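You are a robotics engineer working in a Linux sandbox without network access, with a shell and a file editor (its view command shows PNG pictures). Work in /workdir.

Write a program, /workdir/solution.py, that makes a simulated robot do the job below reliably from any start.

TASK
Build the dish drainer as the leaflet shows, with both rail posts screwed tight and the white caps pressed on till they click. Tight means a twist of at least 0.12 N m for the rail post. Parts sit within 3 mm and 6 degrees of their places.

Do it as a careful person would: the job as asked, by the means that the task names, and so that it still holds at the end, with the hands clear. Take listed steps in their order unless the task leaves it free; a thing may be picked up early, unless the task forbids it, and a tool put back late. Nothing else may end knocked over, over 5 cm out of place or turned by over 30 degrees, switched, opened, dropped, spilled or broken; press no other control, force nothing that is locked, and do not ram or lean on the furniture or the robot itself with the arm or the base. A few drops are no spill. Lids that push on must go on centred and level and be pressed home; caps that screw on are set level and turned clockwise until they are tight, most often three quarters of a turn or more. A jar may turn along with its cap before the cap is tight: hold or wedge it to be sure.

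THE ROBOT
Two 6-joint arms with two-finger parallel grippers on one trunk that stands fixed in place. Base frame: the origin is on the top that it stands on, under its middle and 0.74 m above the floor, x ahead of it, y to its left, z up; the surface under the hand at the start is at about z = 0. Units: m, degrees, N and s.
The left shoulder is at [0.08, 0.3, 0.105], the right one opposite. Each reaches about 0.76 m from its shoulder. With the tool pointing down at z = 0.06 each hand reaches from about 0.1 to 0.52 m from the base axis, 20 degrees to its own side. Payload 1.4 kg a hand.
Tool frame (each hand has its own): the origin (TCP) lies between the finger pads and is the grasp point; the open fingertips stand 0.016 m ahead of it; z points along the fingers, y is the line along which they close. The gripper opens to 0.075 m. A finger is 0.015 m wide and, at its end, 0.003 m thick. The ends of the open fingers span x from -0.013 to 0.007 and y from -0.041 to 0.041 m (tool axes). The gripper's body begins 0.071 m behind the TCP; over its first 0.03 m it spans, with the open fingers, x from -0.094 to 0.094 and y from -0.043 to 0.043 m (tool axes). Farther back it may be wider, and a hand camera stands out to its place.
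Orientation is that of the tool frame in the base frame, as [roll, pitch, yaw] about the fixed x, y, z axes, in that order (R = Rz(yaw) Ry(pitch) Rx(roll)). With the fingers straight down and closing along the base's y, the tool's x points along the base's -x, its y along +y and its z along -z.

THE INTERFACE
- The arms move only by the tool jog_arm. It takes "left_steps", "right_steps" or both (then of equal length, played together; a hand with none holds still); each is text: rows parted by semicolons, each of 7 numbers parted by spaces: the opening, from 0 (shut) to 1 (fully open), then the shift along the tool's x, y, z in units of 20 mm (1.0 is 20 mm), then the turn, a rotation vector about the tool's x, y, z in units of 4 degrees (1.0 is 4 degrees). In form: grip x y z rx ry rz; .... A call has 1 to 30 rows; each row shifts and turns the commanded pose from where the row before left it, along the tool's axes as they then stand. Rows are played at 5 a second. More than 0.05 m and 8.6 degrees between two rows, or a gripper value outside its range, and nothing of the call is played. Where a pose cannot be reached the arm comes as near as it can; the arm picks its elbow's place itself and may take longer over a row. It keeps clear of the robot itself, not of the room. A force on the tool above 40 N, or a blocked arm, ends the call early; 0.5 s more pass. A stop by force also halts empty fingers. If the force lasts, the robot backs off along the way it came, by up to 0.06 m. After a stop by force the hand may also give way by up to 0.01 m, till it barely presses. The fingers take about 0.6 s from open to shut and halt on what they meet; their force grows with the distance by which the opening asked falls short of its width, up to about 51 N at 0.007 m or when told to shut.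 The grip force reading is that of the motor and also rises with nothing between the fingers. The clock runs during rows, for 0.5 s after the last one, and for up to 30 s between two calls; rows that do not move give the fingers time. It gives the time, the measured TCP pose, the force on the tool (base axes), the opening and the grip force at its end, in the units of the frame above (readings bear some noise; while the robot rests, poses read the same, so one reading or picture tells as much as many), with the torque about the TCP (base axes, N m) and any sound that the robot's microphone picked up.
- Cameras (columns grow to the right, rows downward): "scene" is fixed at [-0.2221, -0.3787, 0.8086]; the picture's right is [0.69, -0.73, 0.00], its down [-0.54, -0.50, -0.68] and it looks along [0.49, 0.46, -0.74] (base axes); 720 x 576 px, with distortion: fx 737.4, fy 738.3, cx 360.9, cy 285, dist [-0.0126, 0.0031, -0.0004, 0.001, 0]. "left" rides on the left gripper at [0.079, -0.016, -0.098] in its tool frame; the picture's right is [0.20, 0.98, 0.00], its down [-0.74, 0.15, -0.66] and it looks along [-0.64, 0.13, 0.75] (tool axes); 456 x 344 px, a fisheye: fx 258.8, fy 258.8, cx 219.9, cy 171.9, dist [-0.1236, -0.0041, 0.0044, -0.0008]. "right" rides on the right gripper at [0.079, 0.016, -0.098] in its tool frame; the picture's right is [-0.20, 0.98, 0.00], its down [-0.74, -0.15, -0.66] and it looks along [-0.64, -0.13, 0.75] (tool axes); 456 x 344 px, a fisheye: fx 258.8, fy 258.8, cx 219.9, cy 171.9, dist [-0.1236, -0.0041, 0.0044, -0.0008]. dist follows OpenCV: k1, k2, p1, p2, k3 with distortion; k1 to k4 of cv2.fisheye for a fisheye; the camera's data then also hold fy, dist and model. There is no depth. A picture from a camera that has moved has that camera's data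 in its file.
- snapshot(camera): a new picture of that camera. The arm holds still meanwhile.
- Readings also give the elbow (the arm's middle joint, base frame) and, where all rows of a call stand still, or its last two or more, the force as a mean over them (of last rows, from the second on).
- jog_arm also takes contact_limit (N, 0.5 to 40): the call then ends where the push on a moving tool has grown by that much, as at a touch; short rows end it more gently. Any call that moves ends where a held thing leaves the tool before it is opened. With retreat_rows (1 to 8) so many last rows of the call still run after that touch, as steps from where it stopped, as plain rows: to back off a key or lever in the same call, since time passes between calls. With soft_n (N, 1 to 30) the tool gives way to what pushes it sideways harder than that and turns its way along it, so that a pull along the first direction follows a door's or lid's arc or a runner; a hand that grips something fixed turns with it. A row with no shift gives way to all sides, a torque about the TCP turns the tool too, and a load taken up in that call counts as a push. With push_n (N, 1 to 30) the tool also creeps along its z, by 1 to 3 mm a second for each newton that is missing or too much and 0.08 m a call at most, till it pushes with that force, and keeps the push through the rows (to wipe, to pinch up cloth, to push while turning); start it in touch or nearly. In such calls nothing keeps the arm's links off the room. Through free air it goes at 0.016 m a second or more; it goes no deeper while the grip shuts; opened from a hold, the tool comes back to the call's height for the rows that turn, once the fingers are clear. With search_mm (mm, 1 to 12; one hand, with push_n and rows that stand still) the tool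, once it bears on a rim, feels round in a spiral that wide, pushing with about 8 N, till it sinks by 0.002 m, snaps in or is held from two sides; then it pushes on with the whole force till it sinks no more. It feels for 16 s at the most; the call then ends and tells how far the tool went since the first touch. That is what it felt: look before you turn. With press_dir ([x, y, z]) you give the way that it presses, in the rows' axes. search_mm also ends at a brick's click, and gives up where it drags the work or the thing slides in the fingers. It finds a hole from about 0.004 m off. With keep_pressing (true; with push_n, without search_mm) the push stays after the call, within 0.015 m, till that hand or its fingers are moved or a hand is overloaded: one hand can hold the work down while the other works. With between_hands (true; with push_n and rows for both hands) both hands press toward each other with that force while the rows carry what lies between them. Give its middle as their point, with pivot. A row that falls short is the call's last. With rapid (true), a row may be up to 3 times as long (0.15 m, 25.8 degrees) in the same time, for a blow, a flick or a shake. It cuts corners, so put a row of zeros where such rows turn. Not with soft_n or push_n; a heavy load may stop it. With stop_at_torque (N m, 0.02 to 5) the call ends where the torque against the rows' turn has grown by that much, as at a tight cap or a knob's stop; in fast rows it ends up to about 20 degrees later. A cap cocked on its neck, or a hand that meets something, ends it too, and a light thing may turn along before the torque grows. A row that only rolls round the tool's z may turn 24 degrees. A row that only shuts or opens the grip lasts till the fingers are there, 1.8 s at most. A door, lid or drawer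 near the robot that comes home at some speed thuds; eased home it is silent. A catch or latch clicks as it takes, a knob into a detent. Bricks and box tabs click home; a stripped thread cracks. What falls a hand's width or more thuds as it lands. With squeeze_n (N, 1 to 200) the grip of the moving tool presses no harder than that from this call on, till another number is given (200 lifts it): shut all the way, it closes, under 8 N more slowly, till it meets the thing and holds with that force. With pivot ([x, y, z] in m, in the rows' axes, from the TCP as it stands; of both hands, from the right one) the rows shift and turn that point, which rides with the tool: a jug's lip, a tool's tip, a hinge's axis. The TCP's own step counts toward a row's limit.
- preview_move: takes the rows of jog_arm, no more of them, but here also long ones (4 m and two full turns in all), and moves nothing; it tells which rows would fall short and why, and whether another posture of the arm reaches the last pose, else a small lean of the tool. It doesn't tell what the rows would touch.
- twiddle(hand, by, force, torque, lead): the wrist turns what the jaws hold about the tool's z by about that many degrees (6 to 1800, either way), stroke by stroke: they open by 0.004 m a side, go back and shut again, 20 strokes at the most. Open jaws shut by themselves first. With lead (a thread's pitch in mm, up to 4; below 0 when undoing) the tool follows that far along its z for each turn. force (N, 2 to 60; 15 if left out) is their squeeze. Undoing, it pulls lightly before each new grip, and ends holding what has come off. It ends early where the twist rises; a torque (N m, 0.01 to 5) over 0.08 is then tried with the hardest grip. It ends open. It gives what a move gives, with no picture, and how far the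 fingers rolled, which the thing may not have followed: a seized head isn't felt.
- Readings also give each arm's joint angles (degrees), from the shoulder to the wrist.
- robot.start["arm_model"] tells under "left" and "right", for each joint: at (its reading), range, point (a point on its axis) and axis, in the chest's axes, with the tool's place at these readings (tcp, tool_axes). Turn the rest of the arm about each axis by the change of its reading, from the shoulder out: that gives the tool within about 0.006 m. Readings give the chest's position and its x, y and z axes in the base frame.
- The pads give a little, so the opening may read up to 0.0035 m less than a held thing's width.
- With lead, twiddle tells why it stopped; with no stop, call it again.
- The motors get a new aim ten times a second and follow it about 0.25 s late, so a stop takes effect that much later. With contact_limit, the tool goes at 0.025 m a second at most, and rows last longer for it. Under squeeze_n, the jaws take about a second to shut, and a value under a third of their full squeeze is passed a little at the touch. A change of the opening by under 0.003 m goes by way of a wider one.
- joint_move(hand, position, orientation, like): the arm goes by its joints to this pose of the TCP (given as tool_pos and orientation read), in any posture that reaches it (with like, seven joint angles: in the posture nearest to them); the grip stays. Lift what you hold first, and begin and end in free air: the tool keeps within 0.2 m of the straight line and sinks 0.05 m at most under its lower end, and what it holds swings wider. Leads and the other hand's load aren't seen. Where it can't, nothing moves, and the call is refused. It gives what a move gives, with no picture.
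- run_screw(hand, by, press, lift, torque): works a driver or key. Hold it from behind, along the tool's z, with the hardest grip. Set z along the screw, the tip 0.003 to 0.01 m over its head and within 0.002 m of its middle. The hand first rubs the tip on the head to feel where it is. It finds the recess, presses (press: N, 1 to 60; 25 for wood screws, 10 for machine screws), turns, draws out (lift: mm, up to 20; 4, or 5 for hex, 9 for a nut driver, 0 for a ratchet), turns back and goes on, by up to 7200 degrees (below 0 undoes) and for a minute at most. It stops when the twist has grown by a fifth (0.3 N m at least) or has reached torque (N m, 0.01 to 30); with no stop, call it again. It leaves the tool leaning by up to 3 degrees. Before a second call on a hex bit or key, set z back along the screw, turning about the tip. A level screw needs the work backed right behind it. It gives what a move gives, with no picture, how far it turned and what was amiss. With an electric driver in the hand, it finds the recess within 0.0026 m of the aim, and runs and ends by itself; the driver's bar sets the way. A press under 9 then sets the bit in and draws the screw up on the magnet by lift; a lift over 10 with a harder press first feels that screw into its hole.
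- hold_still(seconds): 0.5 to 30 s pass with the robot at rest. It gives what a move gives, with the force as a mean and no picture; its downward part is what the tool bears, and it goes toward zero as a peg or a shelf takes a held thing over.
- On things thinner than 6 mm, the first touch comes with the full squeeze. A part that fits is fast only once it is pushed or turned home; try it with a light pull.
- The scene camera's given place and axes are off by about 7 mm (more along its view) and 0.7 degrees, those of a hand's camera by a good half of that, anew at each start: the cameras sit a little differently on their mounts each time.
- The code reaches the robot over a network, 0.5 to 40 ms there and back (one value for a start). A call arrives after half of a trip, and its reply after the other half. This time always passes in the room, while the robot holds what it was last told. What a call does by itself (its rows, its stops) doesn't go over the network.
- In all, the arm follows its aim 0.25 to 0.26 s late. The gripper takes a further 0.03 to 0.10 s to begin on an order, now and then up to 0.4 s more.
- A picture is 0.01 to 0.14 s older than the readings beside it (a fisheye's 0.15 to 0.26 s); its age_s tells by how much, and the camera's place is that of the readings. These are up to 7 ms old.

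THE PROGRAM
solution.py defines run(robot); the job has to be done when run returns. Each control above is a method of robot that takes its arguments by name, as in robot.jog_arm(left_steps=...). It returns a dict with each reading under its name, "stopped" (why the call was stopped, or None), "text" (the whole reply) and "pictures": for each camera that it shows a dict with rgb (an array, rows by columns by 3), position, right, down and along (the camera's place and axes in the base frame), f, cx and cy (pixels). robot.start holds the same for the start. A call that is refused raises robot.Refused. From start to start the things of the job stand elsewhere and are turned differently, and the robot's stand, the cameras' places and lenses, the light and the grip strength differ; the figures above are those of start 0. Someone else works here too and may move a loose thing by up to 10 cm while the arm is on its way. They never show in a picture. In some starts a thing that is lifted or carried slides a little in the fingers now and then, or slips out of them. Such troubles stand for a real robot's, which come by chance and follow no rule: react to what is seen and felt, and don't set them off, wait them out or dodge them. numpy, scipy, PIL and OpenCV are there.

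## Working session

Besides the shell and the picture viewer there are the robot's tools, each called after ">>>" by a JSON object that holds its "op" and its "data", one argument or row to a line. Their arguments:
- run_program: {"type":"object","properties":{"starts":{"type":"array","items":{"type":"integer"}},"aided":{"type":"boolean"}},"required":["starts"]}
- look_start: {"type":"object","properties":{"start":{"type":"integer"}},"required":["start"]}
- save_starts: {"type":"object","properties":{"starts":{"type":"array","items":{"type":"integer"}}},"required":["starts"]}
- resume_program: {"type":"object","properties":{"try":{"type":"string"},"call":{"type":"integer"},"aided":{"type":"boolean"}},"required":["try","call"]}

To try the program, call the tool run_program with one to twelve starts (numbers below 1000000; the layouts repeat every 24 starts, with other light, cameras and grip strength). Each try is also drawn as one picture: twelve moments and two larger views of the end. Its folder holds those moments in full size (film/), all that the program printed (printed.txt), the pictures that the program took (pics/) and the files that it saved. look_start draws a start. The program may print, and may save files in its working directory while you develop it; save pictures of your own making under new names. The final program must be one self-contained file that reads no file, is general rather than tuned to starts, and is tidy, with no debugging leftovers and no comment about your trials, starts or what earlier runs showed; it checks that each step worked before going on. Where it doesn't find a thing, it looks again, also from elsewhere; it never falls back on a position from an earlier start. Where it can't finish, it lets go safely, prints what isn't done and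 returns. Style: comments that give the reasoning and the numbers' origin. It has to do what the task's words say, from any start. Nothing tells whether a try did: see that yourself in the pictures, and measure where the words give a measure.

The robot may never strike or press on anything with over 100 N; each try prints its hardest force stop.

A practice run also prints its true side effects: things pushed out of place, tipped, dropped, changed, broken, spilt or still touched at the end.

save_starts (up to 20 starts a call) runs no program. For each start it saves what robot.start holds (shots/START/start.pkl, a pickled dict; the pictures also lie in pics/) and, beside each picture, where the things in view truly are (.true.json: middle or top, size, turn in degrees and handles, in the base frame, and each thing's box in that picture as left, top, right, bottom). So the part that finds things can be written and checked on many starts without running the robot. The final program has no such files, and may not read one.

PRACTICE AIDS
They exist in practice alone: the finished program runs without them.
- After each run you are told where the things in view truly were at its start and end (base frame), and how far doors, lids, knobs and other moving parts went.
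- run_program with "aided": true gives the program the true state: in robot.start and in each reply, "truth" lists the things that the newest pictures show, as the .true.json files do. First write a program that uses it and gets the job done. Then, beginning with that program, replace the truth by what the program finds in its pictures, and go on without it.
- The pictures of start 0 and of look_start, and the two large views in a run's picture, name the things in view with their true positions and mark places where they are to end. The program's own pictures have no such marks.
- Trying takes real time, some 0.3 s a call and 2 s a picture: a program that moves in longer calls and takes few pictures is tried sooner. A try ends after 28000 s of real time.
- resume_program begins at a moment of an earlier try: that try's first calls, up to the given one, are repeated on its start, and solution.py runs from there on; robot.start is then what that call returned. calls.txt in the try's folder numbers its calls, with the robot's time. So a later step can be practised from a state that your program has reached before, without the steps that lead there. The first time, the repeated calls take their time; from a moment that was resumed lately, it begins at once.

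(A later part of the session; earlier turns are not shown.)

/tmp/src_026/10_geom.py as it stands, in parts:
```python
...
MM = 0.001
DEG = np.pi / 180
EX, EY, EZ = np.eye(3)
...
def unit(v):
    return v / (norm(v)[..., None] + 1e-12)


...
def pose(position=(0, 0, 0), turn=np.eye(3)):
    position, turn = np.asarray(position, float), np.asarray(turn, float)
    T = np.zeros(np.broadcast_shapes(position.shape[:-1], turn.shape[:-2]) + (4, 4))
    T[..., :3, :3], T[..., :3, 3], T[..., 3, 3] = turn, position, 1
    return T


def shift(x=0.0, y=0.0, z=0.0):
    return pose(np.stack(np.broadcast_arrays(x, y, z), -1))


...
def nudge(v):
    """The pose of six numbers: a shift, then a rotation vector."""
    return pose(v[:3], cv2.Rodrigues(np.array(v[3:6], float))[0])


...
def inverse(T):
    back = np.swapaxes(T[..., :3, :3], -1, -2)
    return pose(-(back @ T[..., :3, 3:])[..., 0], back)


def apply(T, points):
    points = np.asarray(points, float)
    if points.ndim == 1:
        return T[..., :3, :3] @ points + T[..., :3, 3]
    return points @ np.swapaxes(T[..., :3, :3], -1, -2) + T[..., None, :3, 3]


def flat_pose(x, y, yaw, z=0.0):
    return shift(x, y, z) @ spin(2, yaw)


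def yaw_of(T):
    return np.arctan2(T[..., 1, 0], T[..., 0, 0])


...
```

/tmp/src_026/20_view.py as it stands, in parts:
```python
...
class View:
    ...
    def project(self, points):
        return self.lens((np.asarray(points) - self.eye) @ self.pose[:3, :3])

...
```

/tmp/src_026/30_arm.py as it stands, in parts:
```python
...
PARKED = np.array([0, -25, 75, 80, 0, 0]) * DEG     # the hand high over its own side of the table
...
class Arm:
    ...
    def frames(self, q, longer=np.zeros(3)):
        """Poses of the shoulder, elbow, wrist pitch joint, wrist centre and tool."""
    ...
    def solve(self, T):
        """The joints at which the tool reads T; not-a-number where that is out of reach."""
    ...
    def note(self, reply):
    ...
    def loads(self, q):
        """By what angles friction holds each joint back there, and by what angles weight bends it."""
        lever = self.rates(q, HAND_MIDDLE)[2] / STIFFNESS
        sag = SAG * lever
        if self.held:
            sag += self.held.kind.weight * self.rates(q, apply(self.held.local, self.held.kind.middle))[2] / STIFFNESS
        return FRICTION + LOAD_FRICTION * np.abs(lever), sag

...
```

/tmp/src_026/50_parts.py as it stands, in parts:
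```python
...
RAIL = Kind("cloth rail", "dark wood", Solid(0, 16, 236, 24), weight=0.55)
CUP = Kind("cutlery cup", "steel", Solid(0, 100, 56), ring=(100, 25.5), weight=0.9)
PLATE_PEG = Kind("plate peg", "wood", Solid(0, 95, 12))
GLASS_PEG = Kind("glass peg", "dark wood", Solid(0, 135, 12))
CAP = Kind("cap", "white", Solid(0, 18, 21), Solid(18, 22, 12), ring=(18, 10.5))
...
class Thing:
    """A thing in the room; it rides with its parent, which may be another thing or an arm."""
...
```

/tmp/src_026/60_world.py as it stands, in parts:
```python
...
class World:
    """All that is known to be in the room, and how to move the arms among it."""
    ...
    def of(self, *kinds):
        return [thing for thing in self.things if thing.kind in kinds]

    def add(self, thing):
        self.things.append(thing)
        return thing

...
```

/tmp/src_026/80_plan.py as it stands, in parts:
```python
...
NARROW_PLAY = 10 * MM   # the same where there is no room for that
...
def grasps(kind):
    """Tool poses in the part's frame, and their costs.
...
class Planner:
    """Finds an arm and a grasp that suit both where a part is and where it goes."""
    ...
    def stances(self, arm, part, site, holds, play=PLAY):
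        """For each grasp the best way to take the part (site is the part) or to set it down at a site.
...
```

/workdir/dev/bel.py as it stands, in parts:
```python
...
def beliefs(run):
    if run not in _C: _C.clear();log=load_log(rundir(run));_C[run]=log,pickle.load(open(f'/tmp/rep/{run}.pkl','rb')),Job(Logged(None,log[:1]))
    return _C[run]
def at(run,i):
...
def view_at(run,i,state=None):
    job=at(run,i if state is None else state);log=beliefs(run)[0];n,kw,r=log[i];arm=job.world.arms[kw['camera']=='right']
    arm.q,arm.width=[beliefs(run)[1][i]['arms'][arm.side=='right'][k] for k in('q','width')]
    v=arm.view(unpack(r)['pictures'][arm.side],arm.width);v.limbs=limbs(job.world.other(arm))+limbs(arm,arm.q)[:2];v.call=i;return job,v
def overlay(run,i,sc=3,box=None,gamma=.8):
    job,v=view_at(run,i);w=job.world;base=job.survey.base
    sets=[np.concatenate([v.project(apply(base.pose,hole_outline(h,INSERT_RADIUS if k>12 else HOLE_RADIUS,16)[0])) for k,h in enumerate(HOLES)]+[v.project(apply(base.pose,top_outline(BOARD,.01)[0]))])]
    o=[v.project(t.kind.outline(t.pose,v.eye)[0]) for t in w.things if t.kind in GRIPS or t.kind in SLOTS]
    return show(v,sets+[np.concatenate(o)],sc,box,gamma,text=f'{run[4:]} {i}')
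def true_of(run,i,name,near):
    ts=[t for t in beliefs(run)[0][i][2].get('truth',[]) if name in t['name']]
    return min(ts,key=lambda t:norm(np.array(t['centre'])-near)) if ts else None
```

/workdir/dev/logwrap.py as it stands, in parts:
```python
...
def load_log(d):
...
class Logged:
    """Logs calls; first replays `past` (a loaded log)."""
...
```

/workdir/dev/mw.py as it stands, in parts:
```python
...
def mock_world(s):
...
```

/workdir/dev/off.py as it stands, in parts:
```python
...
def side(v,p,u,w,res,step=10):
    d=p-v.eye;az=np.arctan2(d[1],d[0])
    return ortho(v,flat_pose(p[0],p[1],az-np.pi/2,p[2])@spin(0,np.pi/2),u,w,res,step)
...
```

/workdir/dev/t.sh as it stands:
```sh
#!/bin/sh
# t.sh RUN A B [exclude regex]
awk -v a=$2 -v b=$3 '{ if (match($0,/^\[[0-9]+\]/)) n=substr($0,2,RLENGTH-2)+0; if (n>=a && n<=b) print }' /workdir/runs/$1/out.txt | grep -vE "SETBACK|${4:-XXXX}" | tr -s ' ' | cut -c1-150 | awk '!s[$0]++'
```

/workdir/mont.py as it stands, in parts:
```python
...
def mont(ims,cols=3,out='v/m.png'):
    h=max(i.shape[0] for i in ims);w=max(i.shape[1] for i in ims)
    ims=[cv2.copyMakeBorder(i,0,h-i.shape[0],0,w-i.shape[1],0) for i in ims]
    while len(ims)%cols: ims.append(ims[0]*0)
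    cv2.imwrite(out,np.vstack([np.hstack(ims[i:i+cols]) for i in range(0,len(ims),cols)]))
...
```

```bash
cd /workdir && sleep 100; cat /tmp/rep.log; ls /tmp/rep | grep 026; cat > /tmp/a.py <<'E'
exec(open('/workdir/dev/off.py').read());exec(open('/workdir/dev/mw.py').read())
w,base=mock_world(13);pl=Planner(w);print([a.foot for a in w.arms],w.arms[0].limits/DEG,[f[:3,3] for f in w.arms[0].frames(PARKED)])
for t in w.of(CAP,CUP,RAIL): w.things.remove(t)
holds,lik=grasps(CAP)
def best(x,y):
    cap=w.add(Thing(CAP,shift(x*MM,y*MM)));o=[]
    for arm in w.arms:
        c,pl_,_=pl.stances(arm,cap,cap,holds,NARROW_PLAY);k=(c+lik).argmin();T=pl_[k]@holds[k]
        o.append('%s %.1f p%d az%d'%(arm.side[0],(c+lik)[k],np.arctan2(holds[k][0,2],-holds[k][2,2])/DEG,yaw_of(pl_[k])/DEG) if np.isfinite(c[k]) else '-')
    w.things.remove(cap);return o
for P in ([0,-25,75,80,0,0],[0,-25,35,60,0,0],[0,-45,45,60,0,0]):
    PARKED[:]=np.array(P)*DEG;print(P,[f[:3,3] for f in w.arms[0].frames(PARKED)])
    for p in((134,-235),(12,-195),(140,206),(33,109),(31,-78),(103,172),(120,250),(60,-170)): print('  ',p,best(*p))
E
python3 /tmp/a.py
```

```text
026_start0 812 840
026_start1 773 801
026_start22 710 737
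026_start17 693 721
026_start0.pkl
026_start1.pkl
026_start17.pkl
026_start22.pkl
[array([0.06, 0.3 , 0.  ]), array([ 0.06, -0.3 ,  0.  ])] [[-173.    148.  ]
 [ -88.    118.  ]
 [  25.76  175.  ]
 [ -88.     88.  ]
 [ -70.     70.  ]
 [-118.    118.  ]] [array([0.08, 0.3 , 0.1 ]), array([-0.03,  0.3 ,  0.34]), array([0.12, 0.3 , 0.55]), array([0.17, 0.3 , 0.5 ]), array([0.27, 0.3 , 0.36])]
[0, -25, 75, 80, 0, 0] [array([0.08, 0.3 , 0.1 ]), array([-0.03,  0.3 ,  0.34]), array([0.12, 0.3 , 0.55]), array([0.17, 0.3 , 0.5 ]), array([0.27, 0.3 , 0.36])]
   (134, -235) ['-', 'r 3.7 p-29 az-23']
   (12, -195) ['-', '-']
   (140, 206) ['l 2.4 p2 az0', 'r 2.6 p34 az96']
   (33, 109) ['l 2.5 p2 az-23', 'r 2.3 p18 az156']
   (31, -78) ['l 3.1 p-14 az-12', 'r 3.8 p-22 az-131']
   (103, 172) ['l 2.5 p2 az-36', 'r 2.5 p34 az96']
   (120, 250) ['-', '-']
   (60, -170) ['l 2.8 p42 az-108', 'r 3.1 p-6 az59']
[0, -25, 35, 60, 0, 0] [array([0.08, 0.3 , 0.1 ]), array([-0.03,  0.3 ,  0.34]), array([-0.05,  0.3 ,  0.6 ]), array([0.02, 0.3 , 0.62]), array([0.19, 0.3 , 0.64])]
   (134, -235) ['l 3.0 p42 az-120', 'r 3.7 p-29 az-23']
   (12, -195) ['-', '-']
   (140, 206) ['l 2.4 p2 az0', 'r 2.4 p25 az119']
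   (33, 109) ['l 2.5 p2 az-23', 'r 2.3 p18 az156']
   (31, -78) ['l 3.1 p-14 az-12', 'r 3.8 p-22 az-131']
   (103, 172) ['l 2.5 p2 az-36', 'r 2.5 p34 az96']
   (120, 250) ['-', '-']
   (60, -170) ['l 2.8 p42 az-108', 'r 3.1 p-6 az59']
[0, -45, 45, 60, 0, 0] [array([0.08, 0.3 , 0.1 ]), array([-0.11,  0.3 ,  0.29]), array([-0.17,  0.3 ,  0.54]), array([-0.1 ,  0.3 ,  0.57]), array([0.06, 0.3 , 0.62])]
   (134, -235) ['l 3.0 p42 az-108', 'r 3.7 p-29 az-23']
   (12, -195) ['-', '-']
   (140, 206) ['l 2.4 p2 az0', 'r 2.5 p25 az119']
   (33, 109) ['l 2.5 p2 az-23', 'r 2.3 p18 az156']
   (31, -78) ['l 3.1 p-14 az-12', 'r 3.8 p-22 az-131']
   (103, 172) ['l 2.5 p2 az-36', 'r 2.5 p34 az96']
   (120, 250) ['-', '-']
   (60, -170) ['l 2.8 p42 az-108', 'r 3.1 p-6 az59']
```

```bash
cd /workdir && cat > /tmp/a.py <<'E'
exec(open('/workdir/dev/off.py').read());exec(open('/workdir/dev/bel.py').read())
run='026_start17';log=beliefs(run)[0];sn=[i for i in range(244,276) if log[i][0]=='snapshot'];print(sn)
ims=[overlay(run,i,1.3) for i in (257,sn[-1])]
run='026_start1';log=beliefs(run)[0];sn=[i for i in range(750,800) if log[i][0]=='snapshot'];print(sn)
ims+=[overlay(run,i,1.3) for i in (764,sn[-2])]
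mont(ims,2)
job=at('026_start17',275);w=job.world
for t in w.things[7:]+w.unseen:
    if t.kind not in (PLATE_PEG,GLASS_PEG): print(t.kind.name,t.middle*1000,t.kind.half*1000,round(yaw_of(t.pose)/DEG))
E
python3 /tmp/a.py
```

```text
[244, 247, 250, 253, 257, 267, 269, 272, 275]
[752, 755, 764, 777, 780, 783, 785, 787, 789, 791, 793, 796, 799]
base [355.16  79.8   14.  ] [160.  85.  14.] -87
leaflet [551.96 101.29 132.32] [  1.  210.  148.5] -4
obstacle [692.97  92.17 128.62] [  1.  205.  144.5] -4
holder of the plate pegs [288.33 319.89  11.01] [110.   44.5  11. ] 176
holder of the posts [ 426.97 -187.31   11.01] [70.  44.5 11. ] 8
rail post [417.44 218.03  85.5 ] [11.  11.  57.5] -87
rail post [427.27  18.27  85.5 ] [11.  11.  57.5] -87
cutlery cup [  59.52 -109.88   49.98] [28. 28. 50.] 4
cap [217.18 144.25   8.9 ] [10.5 10.5  9. ] 0
cap [209.02 -26.03   9.03] [10.5 10.5  9. ] 0
cap [157.24  48.48   9.  ] [10.5 10.5  9. ] 0
obstacle [ 477.5 -417.5   50. ] [38. 38. 50.] 0
obstacle [ 227.5 -305.    50. ] [33. 33. 50.] 0
obstacle [ 587.5 -425.    50. ] [29.58 29.58 50.  ] 0
obstacle [ 325.  -357.5   50. ] [23.62 23.62 50.  ] 0
obstacle [ 340. -325.   50.] [21.2 21.2 50. ] 0
obstacle [ 372.5 -327.5   50. ] [20.68 20.68 50.  ] 0
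obstacle [ 350. -385.   50.] [19.77 19.77 50.  ] 0
obstacle [ 382.5 -365.    50. ] [18.21 18.21 50.  ] 0
obstacle [ 422.5 -437.5   50. ] [16.46 16.46 50.  ] 0
obstacle [ 232.5 -375.    50. ] [15.5 15.5 50. ] 0
obstacle [ 292.5 -440.    50. ] [15.5 15.5 50. ] 0
obstacle [ 352.5 -440.    50. ] [15.5 15.5 50. ] 0
obstacle [ 400. -440.   50.] [15.5 15.5 50. ] 0
obstacle [ 552.5 -395.    50. ] [15.5 15.5 50. ] 0
obstacle [ 617.5 -115.    50. ] [15.5 15.5 50. ] 0
obstacle [617.5 -77.5  50. ] [15.5 15.5 50. ] 0
cloth rail [201.86 409.76   7.99] [118.  12.   8.] -8
obstacle [   0.    977.27 1000.  ] [1500.  500. 1000.] 0
```

View /workdir/v/m.png

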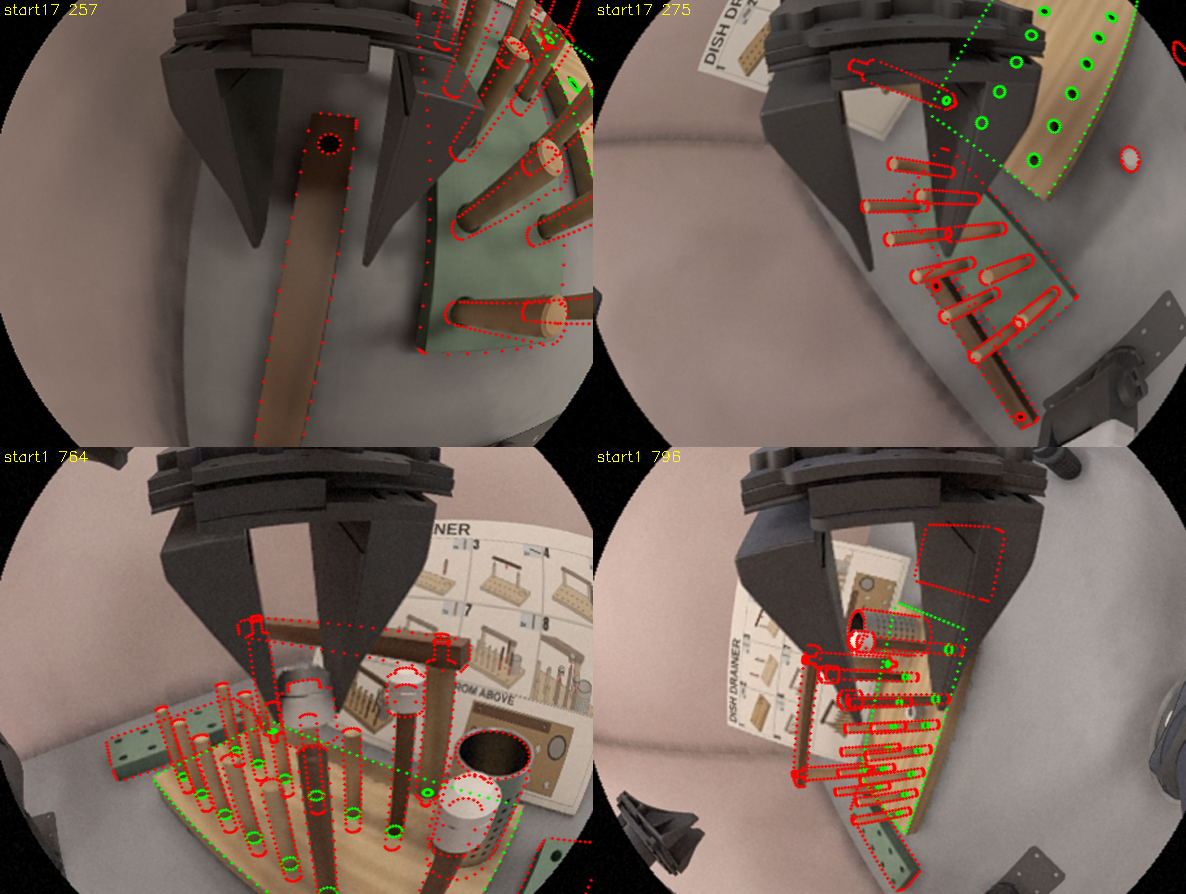

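```bash
cd /workdir && cat > /tmp/a.py <<'E'
import re,glob,numpy as np,collections
R=collections.defaultdict(list)
for d in sorted(glob.glob('runs/026_*')):
    kind=None;L=open(d+'/out.txt').read().split('\n')
    for i,l in enumerate(L):
        m=re.match(r'\[(\d+)\] (.*) (left|right) pitch (\S+)',l)
        if m: kind=m[2];p=m[4]
        m=re.match(r'\[(\d+)\]\s+held (\S+) \[(.*?)\] \[(.*?)\]',l)
        if m:
            e=[x for x in L[i:i+7] if ' end ' in x];e=np.array(re.search(r'end \[(.*?)\]',e[0])[1].split(),float) if e else np.zeros(3)
            R[kind].append((d[14:],int(m[1]),float(p),float(m[2]),*np.array(m[3].split(),float)[:2],float(m[4].split()[2]),e[2]))
for k,v in R.items():
    a=np.array([x[3:] for x in v]);print(k,len(v),np.median(a,0).round(2),a.std(0).round(2))
    for x in v:
        if abs(x[4])>2.5 or abs(x[5])>3.5 or x[3]<.55 or abs(x[7])>3.5: print('    ',*x)
E
python3 /tmp/a.py; dev/t.sh 026_start4 470 544 'settle' | cut -c1-90
```

```text
rail post 25 [ 0.82  1.78  0.6  -0.8  -0.08] [0.06 0.99 1.05 0.57 0.89]
     1 57 26.0 0.76 4.07 -1.27 0.41 1.08
     10 58 26.0 0.86 4.07 -1.06 0.18 -0.21
     2 57 34.0 0.75 4.04 0.16 0.1 -0.12
     7 54 26.0 0.84 2.62 1.41 -1.8 -1.35
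     7 72 18.0 0.8 2.68 -0.22 -0.89 0.37
cloth rail 12 [ 0.82 -0.24 -0.82  0.04 -0.16] [0.17 1.72 1.62 1.78 1.55]
     0 277 42.0 0.54 -2.12 3.72 3.02 -4.04
     1 250 34.0 0.71 2.76 -2.16 1.05 0.18
     1 270 34.0 0.48 1.82 0.55 0.13 -1.86
     1 280 34.0 0.36 -0.79 -1.08 0.94 -2.18
     2 247 42.0 0.89 -3.78 -0.11 0.02 -0.25
cutlery cup 10 [ 0.75  1.8   0.04 -0.27 -0.98] [0.1  5.77 1.51 0.59 0.89]
     10 282 26.0 0.73 3.09 -1.61 0.21 -1.75
     2 277 26.0 0.75 -16.73 -0.5 -0.5 -1.49
     22 274 10.0 0.44 4.49 3.64 -1.61 -2.4
     7 290 26.0 0.58 2.86 -0.26 0.04 -1.2
plate peg 151 [ 0.79  0.65  0.23 -0.14  0.59] [0.1  1.26 1.55 0.96 1.38]
     0 437 50.0 0.79 0.35 4.45 0.56 1.48
     1 354 42.0 0.87 2.34 0.32 -0.16 -3.52
     1 479 50.0 0.74 2.15 2.56 -0.27 -4.71
     1 579 50.0 0.62 -5.23 1.65 -0.62 -5.19
     10 355 50.0 0.75 -0.76 7.66 -7.25 -2.34
     10 508 50.0 0.81 0.8 3.67 0.17 -1.4
     17 326 26.0 0.92 -3.95 -0.34 -0.27 -1.87
     17 436 26.0 0.79 3.24 -1.56 0.14 1.02
     2 378 50.0 0.84 2.89 3.28 -0.33 1.55
     2 426 50.0 0.72 1.44 2.23 -0.09 -5.79
     2 502 42.0 0.73 3.4 -0.1 -0.05 2.27
     2 536 2.0 0.43 -1.34 0.37 -0.02 -0.41
     22 355 -22.0 0.79 -0.12 3.8 -1.87 -1.03
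     22 425 42.0 0.88 0.4 2.89 -2.28 -4.48
     4 362 42.0 0.84 2.51 0.52 -0.41 1.81
     4 576 26.0 0.86 3.07 1.5 -1.28 1.95
     4 617 10.0 0.76 2.64 0.89 -0.4 2.0
     5 349 50.0 0.5 0.11 -1.13 0.12 0.91
     5 357 50.0 0.5 -2.76 0.27 -0.02 0.57
     5 473 50.0 0.66 -3.0 -0.83 0.4 1.11
     5 652 34.0 0.84 0.83 4.09 -3.5 -0.02
     6 305 42.0 0.84 2.92 0.15 -0.17 1.45
     6 399 50.0 0.62 0.61 -3.55 3.08 -1.1
     6 423 50.0 0.72 2.8 -1.73 0.3 1.22
     6 556 42.0 0.76 2.66 -2.01 0.16 2.09
     7 431 50.0 0.5 0.64 -0.0 0.01 -0.28
glass peg 34 [ 0.86  1.24  0.18 -0.22  0.54] [0.08 0.88 1.07 0.4  1.9 ]
     1 612 18.0 0.83 0.79 0.93 -0.29 -4.99
     1 637 26.0 0.79 2.71 -0.75 0.08 -4.74
     10 614 26.0 0.81 4.26 -1.14 0.05 2.52
     2 592 26.0 0.89 2.59 0.14 -0.31 1.12
     22 604 -38.0 0.67 0.24 0.91 -0.5 5.39
cap 36 [ 0.57  0.02  1.46  0.   -1.58] [0.1  1.67 1.96 0.01 1.64]
     0 798 26.0 0.37 4.32 -1.2 -0.01 -2.12
     0 808 26.0 0.5 4.68 -0.34 0.0 2.15
     0 818 26.0 0.68 -3.67 3.04 0.0 -1.64
     1 705 26.0 0.45 1.61 -0.2 -0.0 -6.68
     1 734 42.0 0.5 -0.24 0.5 0.01 -3.7
     1 764 42.0 0.57 -5.19 -0.59 -0.0 -5.59
     10 646 26.0 0.56 -0.45 4.27 0.01 -4.43
     10 675 26.0 0.7 0.52 4.07 0.0 -3.64
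     2 648 34.0 0.76 0.16 4.29 0.01 -3.26
     2 679 26.0 0.53 0.71 1.7 -0.0 -0.94
     22 666 26.0 0.64 -0.25 4.37 -0.0 -3.73
     22 696 26.0 0.62 -0.18 2.47 -0.0 -4.31
     22 725 26.0 0.71 -0.99 2.9 -0.0 -3.92
     4 768 26.0 0.67 -0.46 4.26 0.01 -0.82
     4 798 42.0 0.73 -0.42 8.21 0.01 -1.03
     5 773 26.0 0.5 0.96 0.7 0.01 -1.36
     6 681 26.0 0.46 -0.52 1.5 0.0 -1.39
     6 709 26.0 0.75 -0.13 3.8 0.01 -1.95
     6 737 -30.0 0.5 1.1 0.16 -0.02 -1.16
     7 714 26.0 0.5 0.74 -0.11 0.0 -1.66
     7 749 34.0 0.46 -0.12 0.94 -0.0 -1.52
     7 757 34.0 0.44 -0.33 1.43 -0.0 -1.97
     7 781 26.0 0.48 1.65 0.24 -0.0 -0.12
[470] at [ 3.21 -3.87 0.77] tips 43.41 [ 0.6 -2. 1.8]
[471] gripped 10.80 52.90
[474] base 92 96 10.58 [-0.2 -0.67] -0.05
[474] held 0.72 [2.41 2.28 0.2 ] [-0. 0.14 -0.75]
[474] offer side -1 (-5, 0) give [-4.01 -2.19 4.48] [5.89 8.91] lever 51.94
[479] end [-2.5 -1.98 0.24] [11.72 -0.29] [0.27 0.54 2.8 ]
[480] end [ 0.7 0.15 -0.72] [12.83 -0.59] [-7.02 -2.75 -0.2 ]
[481] end [ 3.05 2.34 -0.1 ] [ 0.83 -1.05] [ 2.49 1.64 10.5 ]
[484] base 96 99 1.19 [0.68 0.37] 0.09
[484] held 0.74 [-0.06 0.07 0.17] [-0. 0.12 -0.09]
[484] offer side -1 (-8, 0) give [-3.99 -2.12 4.35] [6.04 8.94] lever 52.00
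[489] end [-5.38 -0.97 1.47] [11.71 -0.55] [ 0.86 -0.27 3.5 ]
[490] end [9.75 1.4 1.25] [11.46 -1.3 ] [-3.48 -2.79 3.9 ]
[493] base 92 97 1.24 [-1.08 -1.04] -0.12
[493] held 0.82 [-0.04 0.04 0.17] [-0. 0.12 0.03]
[493] offer side -1 (-6, 1.5) give [-4.01 -2.2 4.38] [6.06 8.92] lever 52.04
[498] end [-2.63 -0.16 0.14] [11.98 -0.31] [-0.04 0.54 2.6 ]
[499] end [9.11 3.08 0.9 ] [12.04 -0.93] [-2.87 -2.88 4.5 ]
[502] base 89 94 0.51 [ 0.18 -0.28] -0.12
[502] held 0.79 [ 0.1 -0.1 0.18] [-0. 0.13 -0.01]
[502] offer side -1 (-6, -1.5) give [-3.99 -2.18 4.39] [6.01 8.94] lever 51.93
[507] end [-3.38 -3.04 0.89] [11.78 -0.18] [ 0.59 -0.81 4.7 ]
[508] end [10.24 3.57 1.15] [11.53 -1.74] [-3.83 -2.28 2.9 ]
[511] base 91 96 0.91 [0.03 0.11] 0.05
[511] held 0.86 [0.04 0.03 0.18] [-0. 0.13 -0.05]
[511] offer side -1 (-2, 0) give [-3.94 -2.15 4.3 ] [6.01 8.95] lever 51.89
[514] end [-0.74 -2.25 0.89] [11.76 0.15] [-1.69 0.62 2.5 ]
[515] end [11.89 1.23 1.26] [11.22 -1.06] [-3.67 -1.07 2.6 ]
[518] base 93 94 0.17 [-0.24 -0.16] 0.08
[518] held 0.75 [ 0.04 -0.02 0.17] [-0. 0.12 0.01]
[518] offer side -1 (-11, 0) give [-4.04 -2.14 4.44] [6.08 8.88] lever 51.85
[521] end [-9.66 -1.79 1.4 ] [11.67 0.07] [-0.41 0.02 3.2 ]
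[522] end [12.1 1.9 1.47] [11.12 -1.25] [-3.07 -2.82 3.3 ]
[525] sight holder of the plate pegs 0.87 [309.38 332.95 11.77] [-1.03 5.67] [-0.06 -0.08]
[525] held 0.68 [ 0.83 -1.09 0.07] [-0. 0.05 0.23]
[525] offer side -1 (-5, 0) give [-5.5 0.68 5.03] [7.9 6.5] lever 51.04
[530] end [-8.44 -2.87 1.36] [11.98 0.07] [0.05 1.51 3.3 ]
[531] end [17.33 -1.75 -8.56] [ 8.38 -0.23] [-4.52 0.26 2.1 ]
[532] end [ 19.22 -3.33 -14.94] [-4. -0.03] [2.9 1.53 5.7 ]
[535] sight holder of the plate pegs 0.74 [291.01 333.32 11.47] [-18.39 0.37] [ 0.05 -0.09
[535] held 0.57 [-1.02 0.12 0.05] [-0. 0.03 -0.23]
[535] offer side -1 (-8, 0) give [-5.6 0.4 5.1] [8.04 6.47] lever 52.06
[539] end [-10.08 -1.83 0.64] [11.76 -0.01] [1.16 0.35 2.1 ]
[540] end [17.83 -2.14 -9.45] [ 8.17 -0.06] [-3.77 -0.31 1.9 ]
[541] end [ 21.31 -3.59 -15.56] [-4.91 0.25] [3.95 0.89 7.1 ]
[544] sight holder of the plate pegs 0.61 [269.63 334.94 11.2 ] [-21.38 1.61] [ 0.07 -0.05
[544] held 0.74 [0.51 0.35 0.13] [-0. 0.08 -0.69]
[544] offer side -1 (-6, 1.5) give [-5.55 0.34 5.06] [7.88 6.29] lever 51.54
```

```bash
cd /workdir && cat /tmp/rep.log | tail -n 4; cat dev/heldtest.py; cat > /tmp/a.py <<'E'
exec(open('/workdir/dev/off.py').read());exec(open('/workdir/dev/bel.py').read())
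ims=[]
for run,i in (('026_start4',474),('026_start4',502),('026_start5',349),('026_start5',494),('026_start7',404),('026_start6',423)):
    job,v=view_at(run,i);p=v.project(apply(v.arm.held.pose,[0,0,-0.004]));ims.append(overlay(run,i,4,(p[0]-45,p[1]-45,p[0]+45,p[1]+65)))
    part=v.arm.held;t=true_of(run,i,'plate peg',part.middle);b=true_of(run,i,'base',part.middle);B=flat_pose(*b['centre'][:2],b['yaw']*DEG)
    e=apply(job.survey.base.pose@inverse(B),t['centre'])-part.middle;d=unit(part.pose[:3,2]*[1,1,0]);print(run,i,e@np.array([d,np.cross(EZ,d),EZ]).T*1000,t['centre'],b['yaw'])
mont(ims,3)
E
python3 /tmp/a.py
```

```text
026_start22 710 737
026_start17 693 721
026_start4 783 810
026_start5 798 826
exec(open('/workdir/dev/off.py').read());exec(open('/workdir/dev/bel.py').read())
exec(open('/workdir/dev/offers.py').read().split("if __name__")[0])
LAT=.15;T=[];trace=lambda *a:T.append(a)
def heldcases(pat,kinds,first=True):
    for o in offers(pat):
        if (o['n'] and first) or not any(k in o['kind'] for k in kinds): continue
        run,i=o['run'],o['call'];b=at(run,i-1);before=[a.held.local for a in b.world.arms if a.held][0]
        job,v=view_at(run,i);p=v.arm.held;base=job.survey.base;tb=true_of(run,i,'base',base.middle);tp=true_of(run,i,p.kind.name,p.middle)
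        ray=unit((p.middle-v.eye)*[1,1,0]);F=np.array([ray,np.cross(EZ,ray),EZ])
        err=lambda:np.r_[F@((np.array(tp['centre'])-tb['centre'])-(p.middle-base.middle))*1000,tp['tilt']-np.arccos(p.pose[2,2])/DEG] if tb and tp else np.full(4,np.nan)
        yield o,job,v,p,before,err
026_start4 474 [ 1.64 -0.73 -1.21] [0.312, 0.09, 0.092] -97.0
026_start4 502 [ 1.04 -0.36 -0.88] [0.312, 0.09, 0.089] -97.0
026_start5 349 [-1.04 -0.32  1.21] [0.387, 0.113, 0.093] -88.0
026_start5 494 [ 2.22  0.15 -0.08] [0.315, 0.069, 0.092] -87.0Traceback (most recent call last):
  File "/tmp/a.py", line 4, in <module>
    job,v=view_at(run,i);p=v.project(apply(v.arm.held.pose,[0,0,-0.004]));ims.append(overlay(run,i,4,(p[0]-45,p[1]-45,p[0]+45,p[1]+65)))
          ~~~~~~~^^^^^^^
  File "<string>", line 22, in view_at
  File "<string>", line 7, in at
  File "<string>", line 4, in beliefs
FileNotFoundError: [Errno 2] No such file or directory: '/tmp/rep/026_start7.pkl'
```

View /workdir/v/m.png

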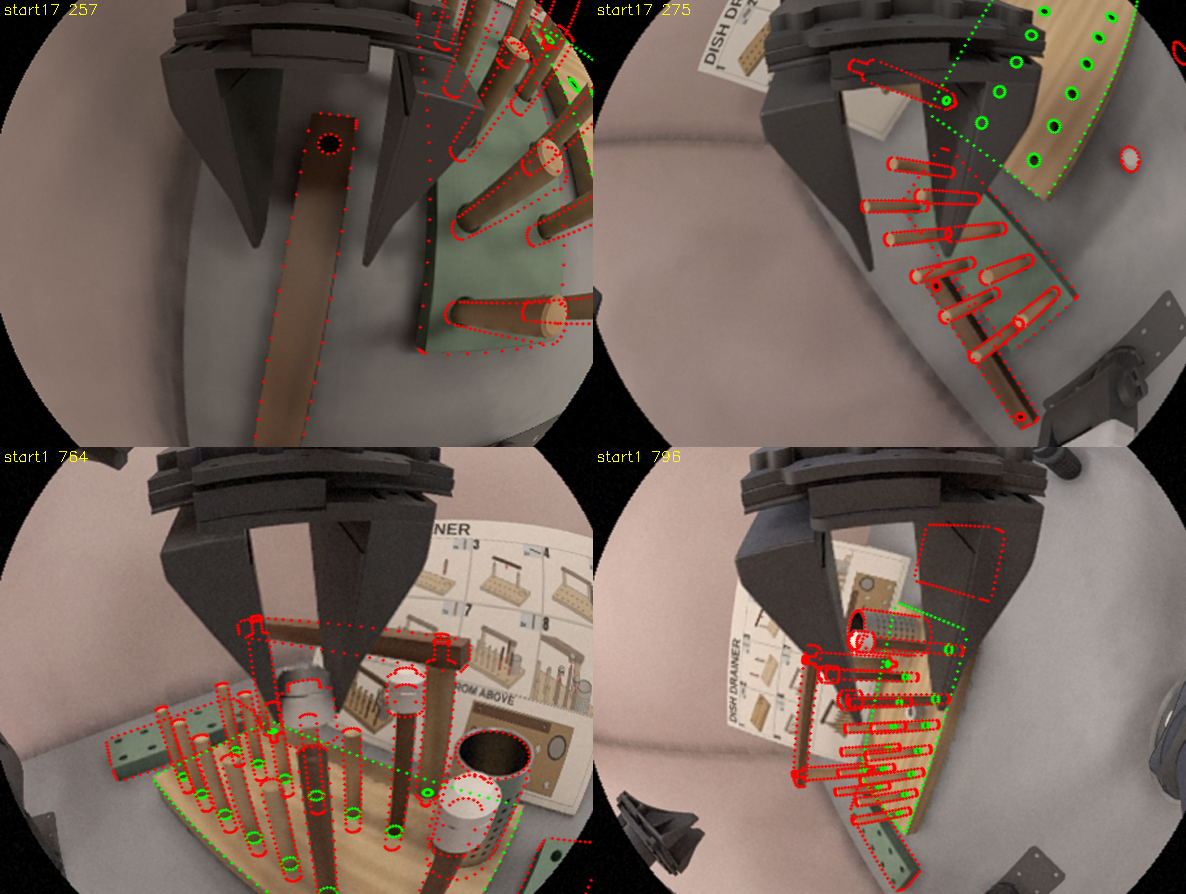

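```bash
cd /workdir && cat > /tmp/a.py <<'E'
exec(open('/workdir/dev/off.py').read())
import re
for d in sorted(glob.glob('runs/026_*')):
    log=load_log(d);w=World(Logged(None,log[:1]));aim={};D={a:[] for a in w.arms}
    S={int(m[1]) for m in re.finditer(r'\[(\d+)\]\s+settle 0',open(d+'/out.txt').read())}
    for c,(n,kw,rep) in enumerate(log):
        if isinstance(rep,str): continue
        if n=='joint_move': aim[kw['hand']]=pose(kw['position'],Rotation.from_euler('xyz',kw['orientation'],degrees=True).as_matrix())
        if n=='jog_arm':
            arm=w.arms['right_steps' in kw];q0=arm.q;arm.note(rep)
            if arm.side not in aim: continue
            for r in kw[arm.side+'_steps'].split(';'):
                v=np.array(r.split(),float);aim[arm.side]=aim[arm.side]@nudge(np.r_[v[1:4]*.02,v[4:]*4*DEG])
            if c in S:
                f,sag=arm.loads(arm.q);e=arm.solve(aim[arm.side])-arm.q;D[arm].append((e,f,sag,arm.q-q0,arm.width))
    for arm in w.arms:
        e,f,sag,dq=[np.array([x[k] for x in D[arm]]) for k in range(4)];r=(e-sag)/f;o=''
        for j in range(6):
            for s in(1,-1):
                m=(dq[:,j]*s>.3*DEG)&(r[:,j]*s>0);o+=' %.2f'%np.median(r[m,j]*s) if m.sum()>2 else '   - '
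            o+=' |'
        print(d[14:].ljust(2),arm.side[0],len(e),o)
E
python3 /tmp/a.py
```

```text
0  l 34  1.45 0.70 | 0.53 0.75 | 0.50   -  |   -  0.50 | 1.46 0.99 | 1.20   -  |
0  r 17  0.85 0.91 | 0.77 1.19 | 1.09   -  |   -  1.13 | 0.96   -  |   -  0.81 |
1  l 40    -  2.70 | 1.63 0.28 | 0.27   -  |   -  0.55 | 1.61 0.81 | 1.69 1.23 |
1  r 4    -    -  | 0.91   -  | 0.59   -  |   -  0.54 |   -    -  |   -    -  |
10 l 37  1.59 0.09 | 1.15 1.23 | 0.42   -  |   -  0.59 | 0.65 0.86 | 0.31 1.22 |
10 r 4    -    -  |   -    -  | 0.62   -  |   -  0.70 |   -    -  |   -    -  |
17 l 23    -  1.41 | 0.86   -  | 0.67   -  |   -  0.80 | 0.82 0.62 | 1.24 0.45 |
17 r 18  0.88   -  | 0.98 1.62 | 0.74   -  |   -  0.60 | 0.85 0.85 |   -  2.60 |
2  l 27    -  1.79 | 0.54 0.88 | 0.29   -  |   -  0.31 | 0.94 0.56 | 1.03 0.41 |
2  r 14  0.81   -  | 1.36   -  | 0.78   -  |   -  1.23 |   -  0.95 |   -  0.81 |
22 l 32  2.44   -  | 1.39 0.92 | 0.42   -  |   -  1.42 | 0.98 0.82 |   -  1.92 |
22 r 11  1.18   -  | 0.88   -  | 1.39   -  |   -  1.38 | 1.27 0.60 | 0.39 0.68 |
4  l 33    -  3.08 | 0.80 0.96 | 1.41   -  |   -  1.13 | 1.69 0.98 | 1.10 0.87 |
4  r 18  1.21   -  | 0.55 1.45 | 1.64   -  |   -  0.85 | 0.57 0.74 |   -  1.01 |
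5  l 44  2.49 0.96 | 1.66 1.02 | 1.58   -  |   -  1.90 | 0.37 1.42 | 0.65 1.04 |
5  r 14  1.01   -  | 1.37   -  | 0.83   -  |   -  1.16 | 0.58 0.79 |   -  1.01 |
6  l 35  0.60 3.07 | 2.00 1.36 | 0.79   -  |   -  1.10 | 1.49 0.75 | 1.74   -  |
6  r 12  0.63   -  | 0.90 0.95 | 0.92   -  |   -  0.68 |   -  0.76 |   -  0.98 |
7  l 40  1.10 0.90 | 1.22 0.98 | 1.19   -  |   -  1.77 | 0.75 0.70 | 0.80 0.50 |
7  r 16  0.29   -  | 0.97   -  | 0.95   -  |   -  0.91 | 0.69 0.57 |   -  0.51 |
```

```bash
cd /workdir && cat > dev/aims.py <<'E'
# exec after off.py; rebuilds the commanded joints of every jog
import re
def jogs(d):
    log=load_log(d);w=World(Logged(None,log[:1]));aim={};out=[]
    for c,(n,kw,rep) in enumerate(log):
        if isinstance(rep,str): continue
        if n=='joint_move': aim[kw['hand']]=pose(kw['position'],Rotation.from_euler('xyz',kw['orientation'],degrees=True).as_matrix())
        if n=='jog_arm':
            arm=w.arms['right_steps' in kw];q0=arm.q;arm.note(rep)
            if arm.side not in aim: continue
            Ts=[aim[arm.side]]
            for r in kw[arm.side+'_steps'].split(';'):
                v=np.array(r.split(),float);Ts.append(Ts[-1]@nudge(np.r_[v[1:4]*.02,v[4:]*4*DEG]))
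            aim[arm.side]=Ts[-1];out.append(dict(c=c,arm=arm,q0=q0,q=arm.q,aims=arm.solve(np.array(Ts)),next=log[min(c+1,len(log)-1)][0],width=arm.width,op=v[0],rep=rep))
    return w,out
E
cat > /tmp/a.py <<'E'
exec(open('/workdir/dev/off.py').read());exec(open('/workdir/dev/aims.py').read())
d='runs/026_start1';w,J=jogs(d)
S={int(m[1]) for m in re.finditer(r'\[(\d+)\]\s+settle 0',open(d+'/out.txt').read())}
for j in [j for j in J if j['c'] in S and j['arm'].side=='left'][::2]:
    a=j['arm'];f,sag=a.loads(j['q']);print(j['c'],(j['q']/DEG).round(),(j['aims'][-1]-j['q'])/DEG,((j['q']-j['q0'])/DEG).round(1),(f/DEG)[1:5])
E
python3 /tmp/a.py | tr -s ' '
```

```text
52 [-54. 29. 72. 51. -0. -6.] [ 0.36 -1.38 0.49 -0.66 0.4 -0.61] [ 0.3 -3.7 22.8 -19.2 0.4 -1. ] [1.29 0.96 0.79 0.62]
142 [-52. 33. 68. 46. 18. 24.] [-0.23 -1.21 -0.02 -0.55 0.19 -0.86] [ -0.2 -5.8 27.4 -21.3 0.2 0.1] [1.36 0.99 0.84 0.7 ]
242 [-16. -37. 154. 41. -28. -59.] [-0.89 1.48 -0.21 -1.25 -0.27 0.73] [-0.3 2.2 5. -6.9 -0.7 0. ] [0.38 0.89 0.69 0.74]
261 [ -8. 6. 88. 64. -32. -77.] [-0.69 -0.38 -0.96 -0.65 -0.62 0.97] [ 0. -0.3 2.6 -2.3 -1.4 0.1] [0.95 0.92 0.71 0.76]
281 [ -8. 7. 87. 63. -32. -76.] [-0.79 -0.33 -1.08 -0.38 0.92 0.93] [-0. -0.6 2.6 -2.4 0.1 0.8] [0.96 0.92 0.72 0.76]
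355 [-33. -17. 142. 3. 27. 18.] [-0.48 1.78 -0.56 -0.76 -0.37 -0.41] [ 0. 0.8 2. -2.6 -0.4 -0.2] [0.74 1.02 1. 0.71]
380 [ -9. -30. 157. -11. -12. -10.] [-1.01 1.09 -0.28 -0.61 1.03 0.8 ] [-0.4 1.4 1.9 -3.6 0.5 0.4] [0.63 1.07 1.11 0.65]
405 [ 4. -33. 157. -6. -23. -17.] [-1.39 1.3 -0.27 -0.99 1.24 0.71] [-0. 0.9 1.9 -2.6 0.1 0.1] [0.59 1.07 1.08 0.68]
430 [ 8. -38. 160. -5. -16. -13.] [-1.41 0.97 -0.11 -0.9 1.6 0.83] [-0.1 1.1 1.9 -2.4 0.4 0.1] [0.56 1.09 1.1 0.66]
455 [ 27. -27. 152. 3. -41. -33.] [-1.39 0.35 0.01 -0.64 1.49 1.08] [-0.3 0.8 1.8 -2.3 0.7 0.1] [0.61 1.01 0.97 0.75]
480 [-23. -48. 162. 1. -10. -9.] [-0.84 1.47 -0.5 -0.56 0.89 0.75] [-0.5 0.6 2.3 -3. 1.1 0.3] [0.49 1.11 1.11 0.64]
504 [ -5. -5. 122. 62. -10. 85.] [-0.71 1.41 -0.65 -0.21 -0.72 1.16] [-0.4 0.1 1.8 -1.9 -0.3 0.2] [0.67 0.78 0.47 0.7 ]
529 [ 15. -51. 160. 18. -42. -32.] [-2.25 1.06 0.03 -2.03 2.21 1.57] [ 0.1 0.5 2.1 -1.9 -0.3 -0.1] [0.4 1.06 0.97 0.75]
555 [ 32. -42. 155. 30. -53. -53.] [-1.44 0.11 0.37 -1.99 1.27 2.65] [-0.3 0.5 2.1 -2.6 0.1 0.2] [0.4 0.97 0.82 0.82]
580 [ 20. -32. 139. 41. -23. -40.] [-1.54 0.92 -0.38 -0.7 1.14 1.65] [-0.3 0.6 0.6 -0.6 0.5 0.1] [0.52 0.98 0.82 0.72]
613 [-36. 1. 105. 52. 22. 42.] [ 0.53 1.74 -0.95 -0.43 -0.6 -0.5 ] [ 0. -0.1 1.9 -1.8 -0.5 -0.3] [0.89 0.92 0.71 0.72]
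638 [-44. -14. 127. 27. -1. -6.] [ 0.34 1.5 -0.96 0.16 -0.32 -0.61] [ 0. 0.8 2.4 -3.4 -0.1 -0.1] [0.78 1.02 0.91 0.62]
663 [-36. 2. 105. 60. 9. 32.] [ 0.29 1.68 -1.07 -0.1 -0.52 0.64] [-0. -0. 2.1 -2. -0.4 0.1] [0.84 0.87 0.6 0.66]
697 [-84. -17. 143. 30. 16. 30.] [ 1.37 1.17 -0.35 -0.92 -0.71 -1.47] [ 0.2 3.5 9.1 -12.8 -0.4 -0.2] [0.6 0.88 0.73 0.69]
726 [-122. -40. 159. 28. 32. 40.] [ 2.31 -0.48 0.53 -1.36 -1.58 -2.23] [ 1.4 3.5 10.3 -14.3 -1. -1.4] [0.41 0.95 0.81 0.75]
```

```bash
cd /workdir && cat > /tmp/a.py <<'E'
exec(open('/workdir/dev/off.py').read());exec(open('/workdir/dev/aims.py').read())
from scipy.optimize import least_squares
for d in sorted(glob.glob('runs/026_*')):
  w,J=jogs(d);log=load_log(d)
  for a in w.arms:
    an=[c for c,e in enumerate(log) if e[0]=='joint_move' and e[1]['hand']==a.side]+[9999]
    for c0,c1 in zip(an,an[1:]):
        S=[j for j in J if j['arm'] is a and j['next']=='snapshot' and len(j['aims'])>8 and c0<j['c']<c1 and j['q'][2]<145*DEG]
        if len(S)<10: continue
        A=a.frames(np.array([j['aims'][-1] for j in S]))[-1];Q=np.array([j['q'] for j in S]);F,G_=[np.array([a.loads(q)[k] for q in Q]) for k in(0,1)]
        def play(j,f):
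            x=j['q0']
            for m in j['aims']: x=np.clip(x,m-f,m+f)
            return m-x
        W=np.array([play(j,f) for j,f in zip(S,F)]);C=shift(.25,a.foot[1]/2,.2)
        res=lambda x:((a.solve(C@nudge(x[:6]*np.r_[[MM]*3,[DEG]*3])@inverse(C)@A)-Q-W*(1+x[6])-G_)/DEG).ravel()
        x=least_squares(res,np.zeros(7),loss='soft_l1',f_scale=.2).x
        r=log[c0][2];kw=log[c0][1]
        print(d[14:].ljust(2),a.side[0],c0,len(S),x.round(1),'rms %.2f %.2f'%(res(0*x).std(),res(x).std()),'anchor miss',((np.array(r[a.side+'_tool_pos'])-kw['position'])*1000).round(1))
E
python3 /tmp/a.py | tr -s ' '
```

```text
0 l 3 77 [ 2.9 -0.6 -4.3 -0.3 0. -0.3 -0.2] rms 0.82 0.56 anchor miss [ 0. 0.1 -0.1]
0 r 13 20 [ 1.4 -0.1 0.4 0.1 -0. -0. 0. ] rms 0.35 0.23 anchor miss [0.2 0.1 1.2]
0 r 310 25 [-0.3 1. -0. -0.2 0.1 0. -0.1] rms 0.37 0.29 anchor miss [ 0.3 -0.1 -0.1]
1 l 3 94 [-2.6 2.1 -4.1 0.2 0.1 -0. 0. ] rms 1.01 0.51 anchor miss [-0.2 -0.4 -0.7]
1 r 15 30 [ 0.7 -1.1 -0.9 0. -0.1 0. -0. ] rms 0.45 0.33 anchor miss [ 0.3 -0.2 -0.7]
10 l 3 74 [-0.5 -0.7 -2.3 -0. 0.2 0. 0.1] rms 0.44 0.28 anchor miss [ 0.1 -0.3 0.2]
10 r 10 36 [-0.5 -0.7 -0.6 -0. -0. -0.1 -0. ] rms 0.31 0.23 anchor miss [ 0.1 0. -0.5]
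17 l 20 37 [ 0.5 -0.3 -0.3 -0. -0. -0.1 0.1] rms 0.26 0.25 anchor miss [-0.7 0.3 1.4]
17 l 265 40 [-0. 1.2 -1.7 0.1 0. 0. -0. ] rms 0.36 0.23 anchor miss [ 0.1 0.1 -0.1]
17 r 3 45 [ 3.7 -2.9 -2.6 -0.4 -0.3 0. -0. ] rms 0.70 0.47 anchor miss [-0.1 0.1 -0.1]
2 l 3 67 [ 0.8 1.2 -2.7 -0. -0.1 0. 0.1] rms 0.58 0.30 anchor miss [0. 0.1 0.1]
2 r 8 40 [-0.7 -1.1 0.6 0. 0.1 -0. -0.1] rms 0.34 0.29 anchor miss [ 0. 0. -0.5]
22 l 19 61 [-2.2 -1.3 -0.4 -0.2 0.2 0.1 -0. ] rms 0.58 0.40 anchor miss [ 0.5 -0.2 -1.2]
22 r 3 45 [ 2. -0.7 -0.4 -0.1 -0.1 -0.3 0.1] rms 0.42 0.36 anchor miss [0.1 0.9 0.6]
4 l 19 46 [ 1.5 1.9 0.6 -0.1 0.2 -0.1 0.1] rms 0.60 0.45 anchor miss [-0.9 -0.3 1.4]
4 l 550 16 [-0. -0.1 -1. -0. 0.1 0. 0. ] rms 0.25 0.23 anchor miss [0.3 0.1 0.3]
4 r 3 60 [ 2.1 0.4 -0.2 0.1 -0.1 -0.1 0.1] rms 0.44 0.30 anchor miss [0. 0.1 0. ]
5 l 3 59 [-1.5 -0.4 0.6 0.1 0.3 -0.1 0.1] rms 0.44 0.37 anchor miss [ 0. -0.3 0. ]
5 l 630 13 [-0.4 0.3 -0.6 -0. 0.1 -0.1 0. ] rms 0.29 0.24 anchor miss [0.1 0.4 0.4]
5 r 10 39 [-0.7 -1. 0.4 0. -0. 0. -0. ] rms 0.36 0.30 anchor miss [ 1.3 0.2 -1.4]
6 l 19 56 [-1.1 2.7 -1.2 0.2 0.2 -0.3 0.1] rms 0.64 0.39 anchor miss [-1.1 0.5 1.6]
6 l 512 15 [ 1.6 -0.4 -0.9 -0.1 -0. -0. 0. ] rms 0.26 0.17 anchor miss [ 0.1 -0.9 0.6]
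6 r 3 39 [ 0.8 0.2 -0.9 0.1 -0. -0.1 -0. ] rms 0.25 0.19 anchor miss [0.3 0.3 0.2]
7 l 17 56 [-0.7 0.8 0. 0. 0.3 -0.2 0.2] rms 0.43 0.32 anchor miss [-0.5 0.4 1.9]
7 l 529 25 [ 0.5 -0.1 -0.8 0. -0.1 0. 0. ] rms 0.23 0.20 anchor miss [0.2 0.2 0.3]
7 r 3 40 [-0.1 0.2 0.3 -0. 0. 0.1 -0.1] rms 0.21 0.19 anchor miss [0.1 0.4 0.6]
```

```bash
cd /workdir; cat > /tmp/a.py <<'E'
exec(open('/workdir/dev/off.py').read())
import re
for d in sorted(glob.glob('runs/02[0-6]_*')):
    log=load_log(d);g={};n=0;o=[]
    for c,(nm,kw,rep) in enumerate(log):
        if nm!='jog_arm' or isinstance(rep,str): continue
        s='right' if 'right_steps' in kw else 'left'
        if kw.get('squeeze_n')==200: g[s]=c,rep;n+=1
        if rep['stopped'] and 'left the tool' in rep['stopped']:
            c0,r0=g[s];o.append(f"#{n} call {c} w{r0[s+'_gripper_width']*1000:.0f} dt {rep['clock']-r0['clock']:.1f} moved {((np.array(rep[s+'_tool_pos'])-r0[s+'_tool_pos'])*1000).round()} {rep.get('heard')}")
    if o: print(d[5:],n,*o,sep=' | ')
    else: print(d[5:],n,end='; ')
E
python3 /tmp/a.py | tr -s ' '
```

```text
020_start0 2; 020_start1 3; 020_start13 2; 020_start19 2; 020_start2 6; 020_start8 10; 020_start9 2; 021_start0 0; 021_start1 0; 022_start19 1; 022_start3 4; 022_start8 | 1 | #1 call 52 w55 dt 4.1 moved [190. 77. 62.] None
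023_start0 2; 023_start11 0; 023_start17 | 2 | #1 call 65 w19 dt 22.2 moved [ 21. 389. -8.] None
023_start22 17; 023_start23 0; 023_start3 10; 023_start8 32; 023_start9 3; 024_start0 18; 024_start17 22; 024_start22 20; 024_start23 23; 024_start3 21; 024_start9 20; 025_start0 1; 025_start1 3; 025_start10 3; 025_start12 1; 025_start17 1; 025_start19 1; 025_start2 3; 025_start22 3; 025_start4 1; 025_start5 1; 025_start6 3; 025_start7 1; 026_start0 | 22 | #5 call 308 w55 dt 4.3 moved [158. 53. 58.] None
026_start1 20; 026_start10 20; 026_start17 | 21 | #4 call 263 w23 dt 18.6 moved [ 41. -31. 108.] None
026_start2 20; 026_start22 20; 026_start4 21; 026_start5 20; 026_start6 20; 026_start7 21; 
```

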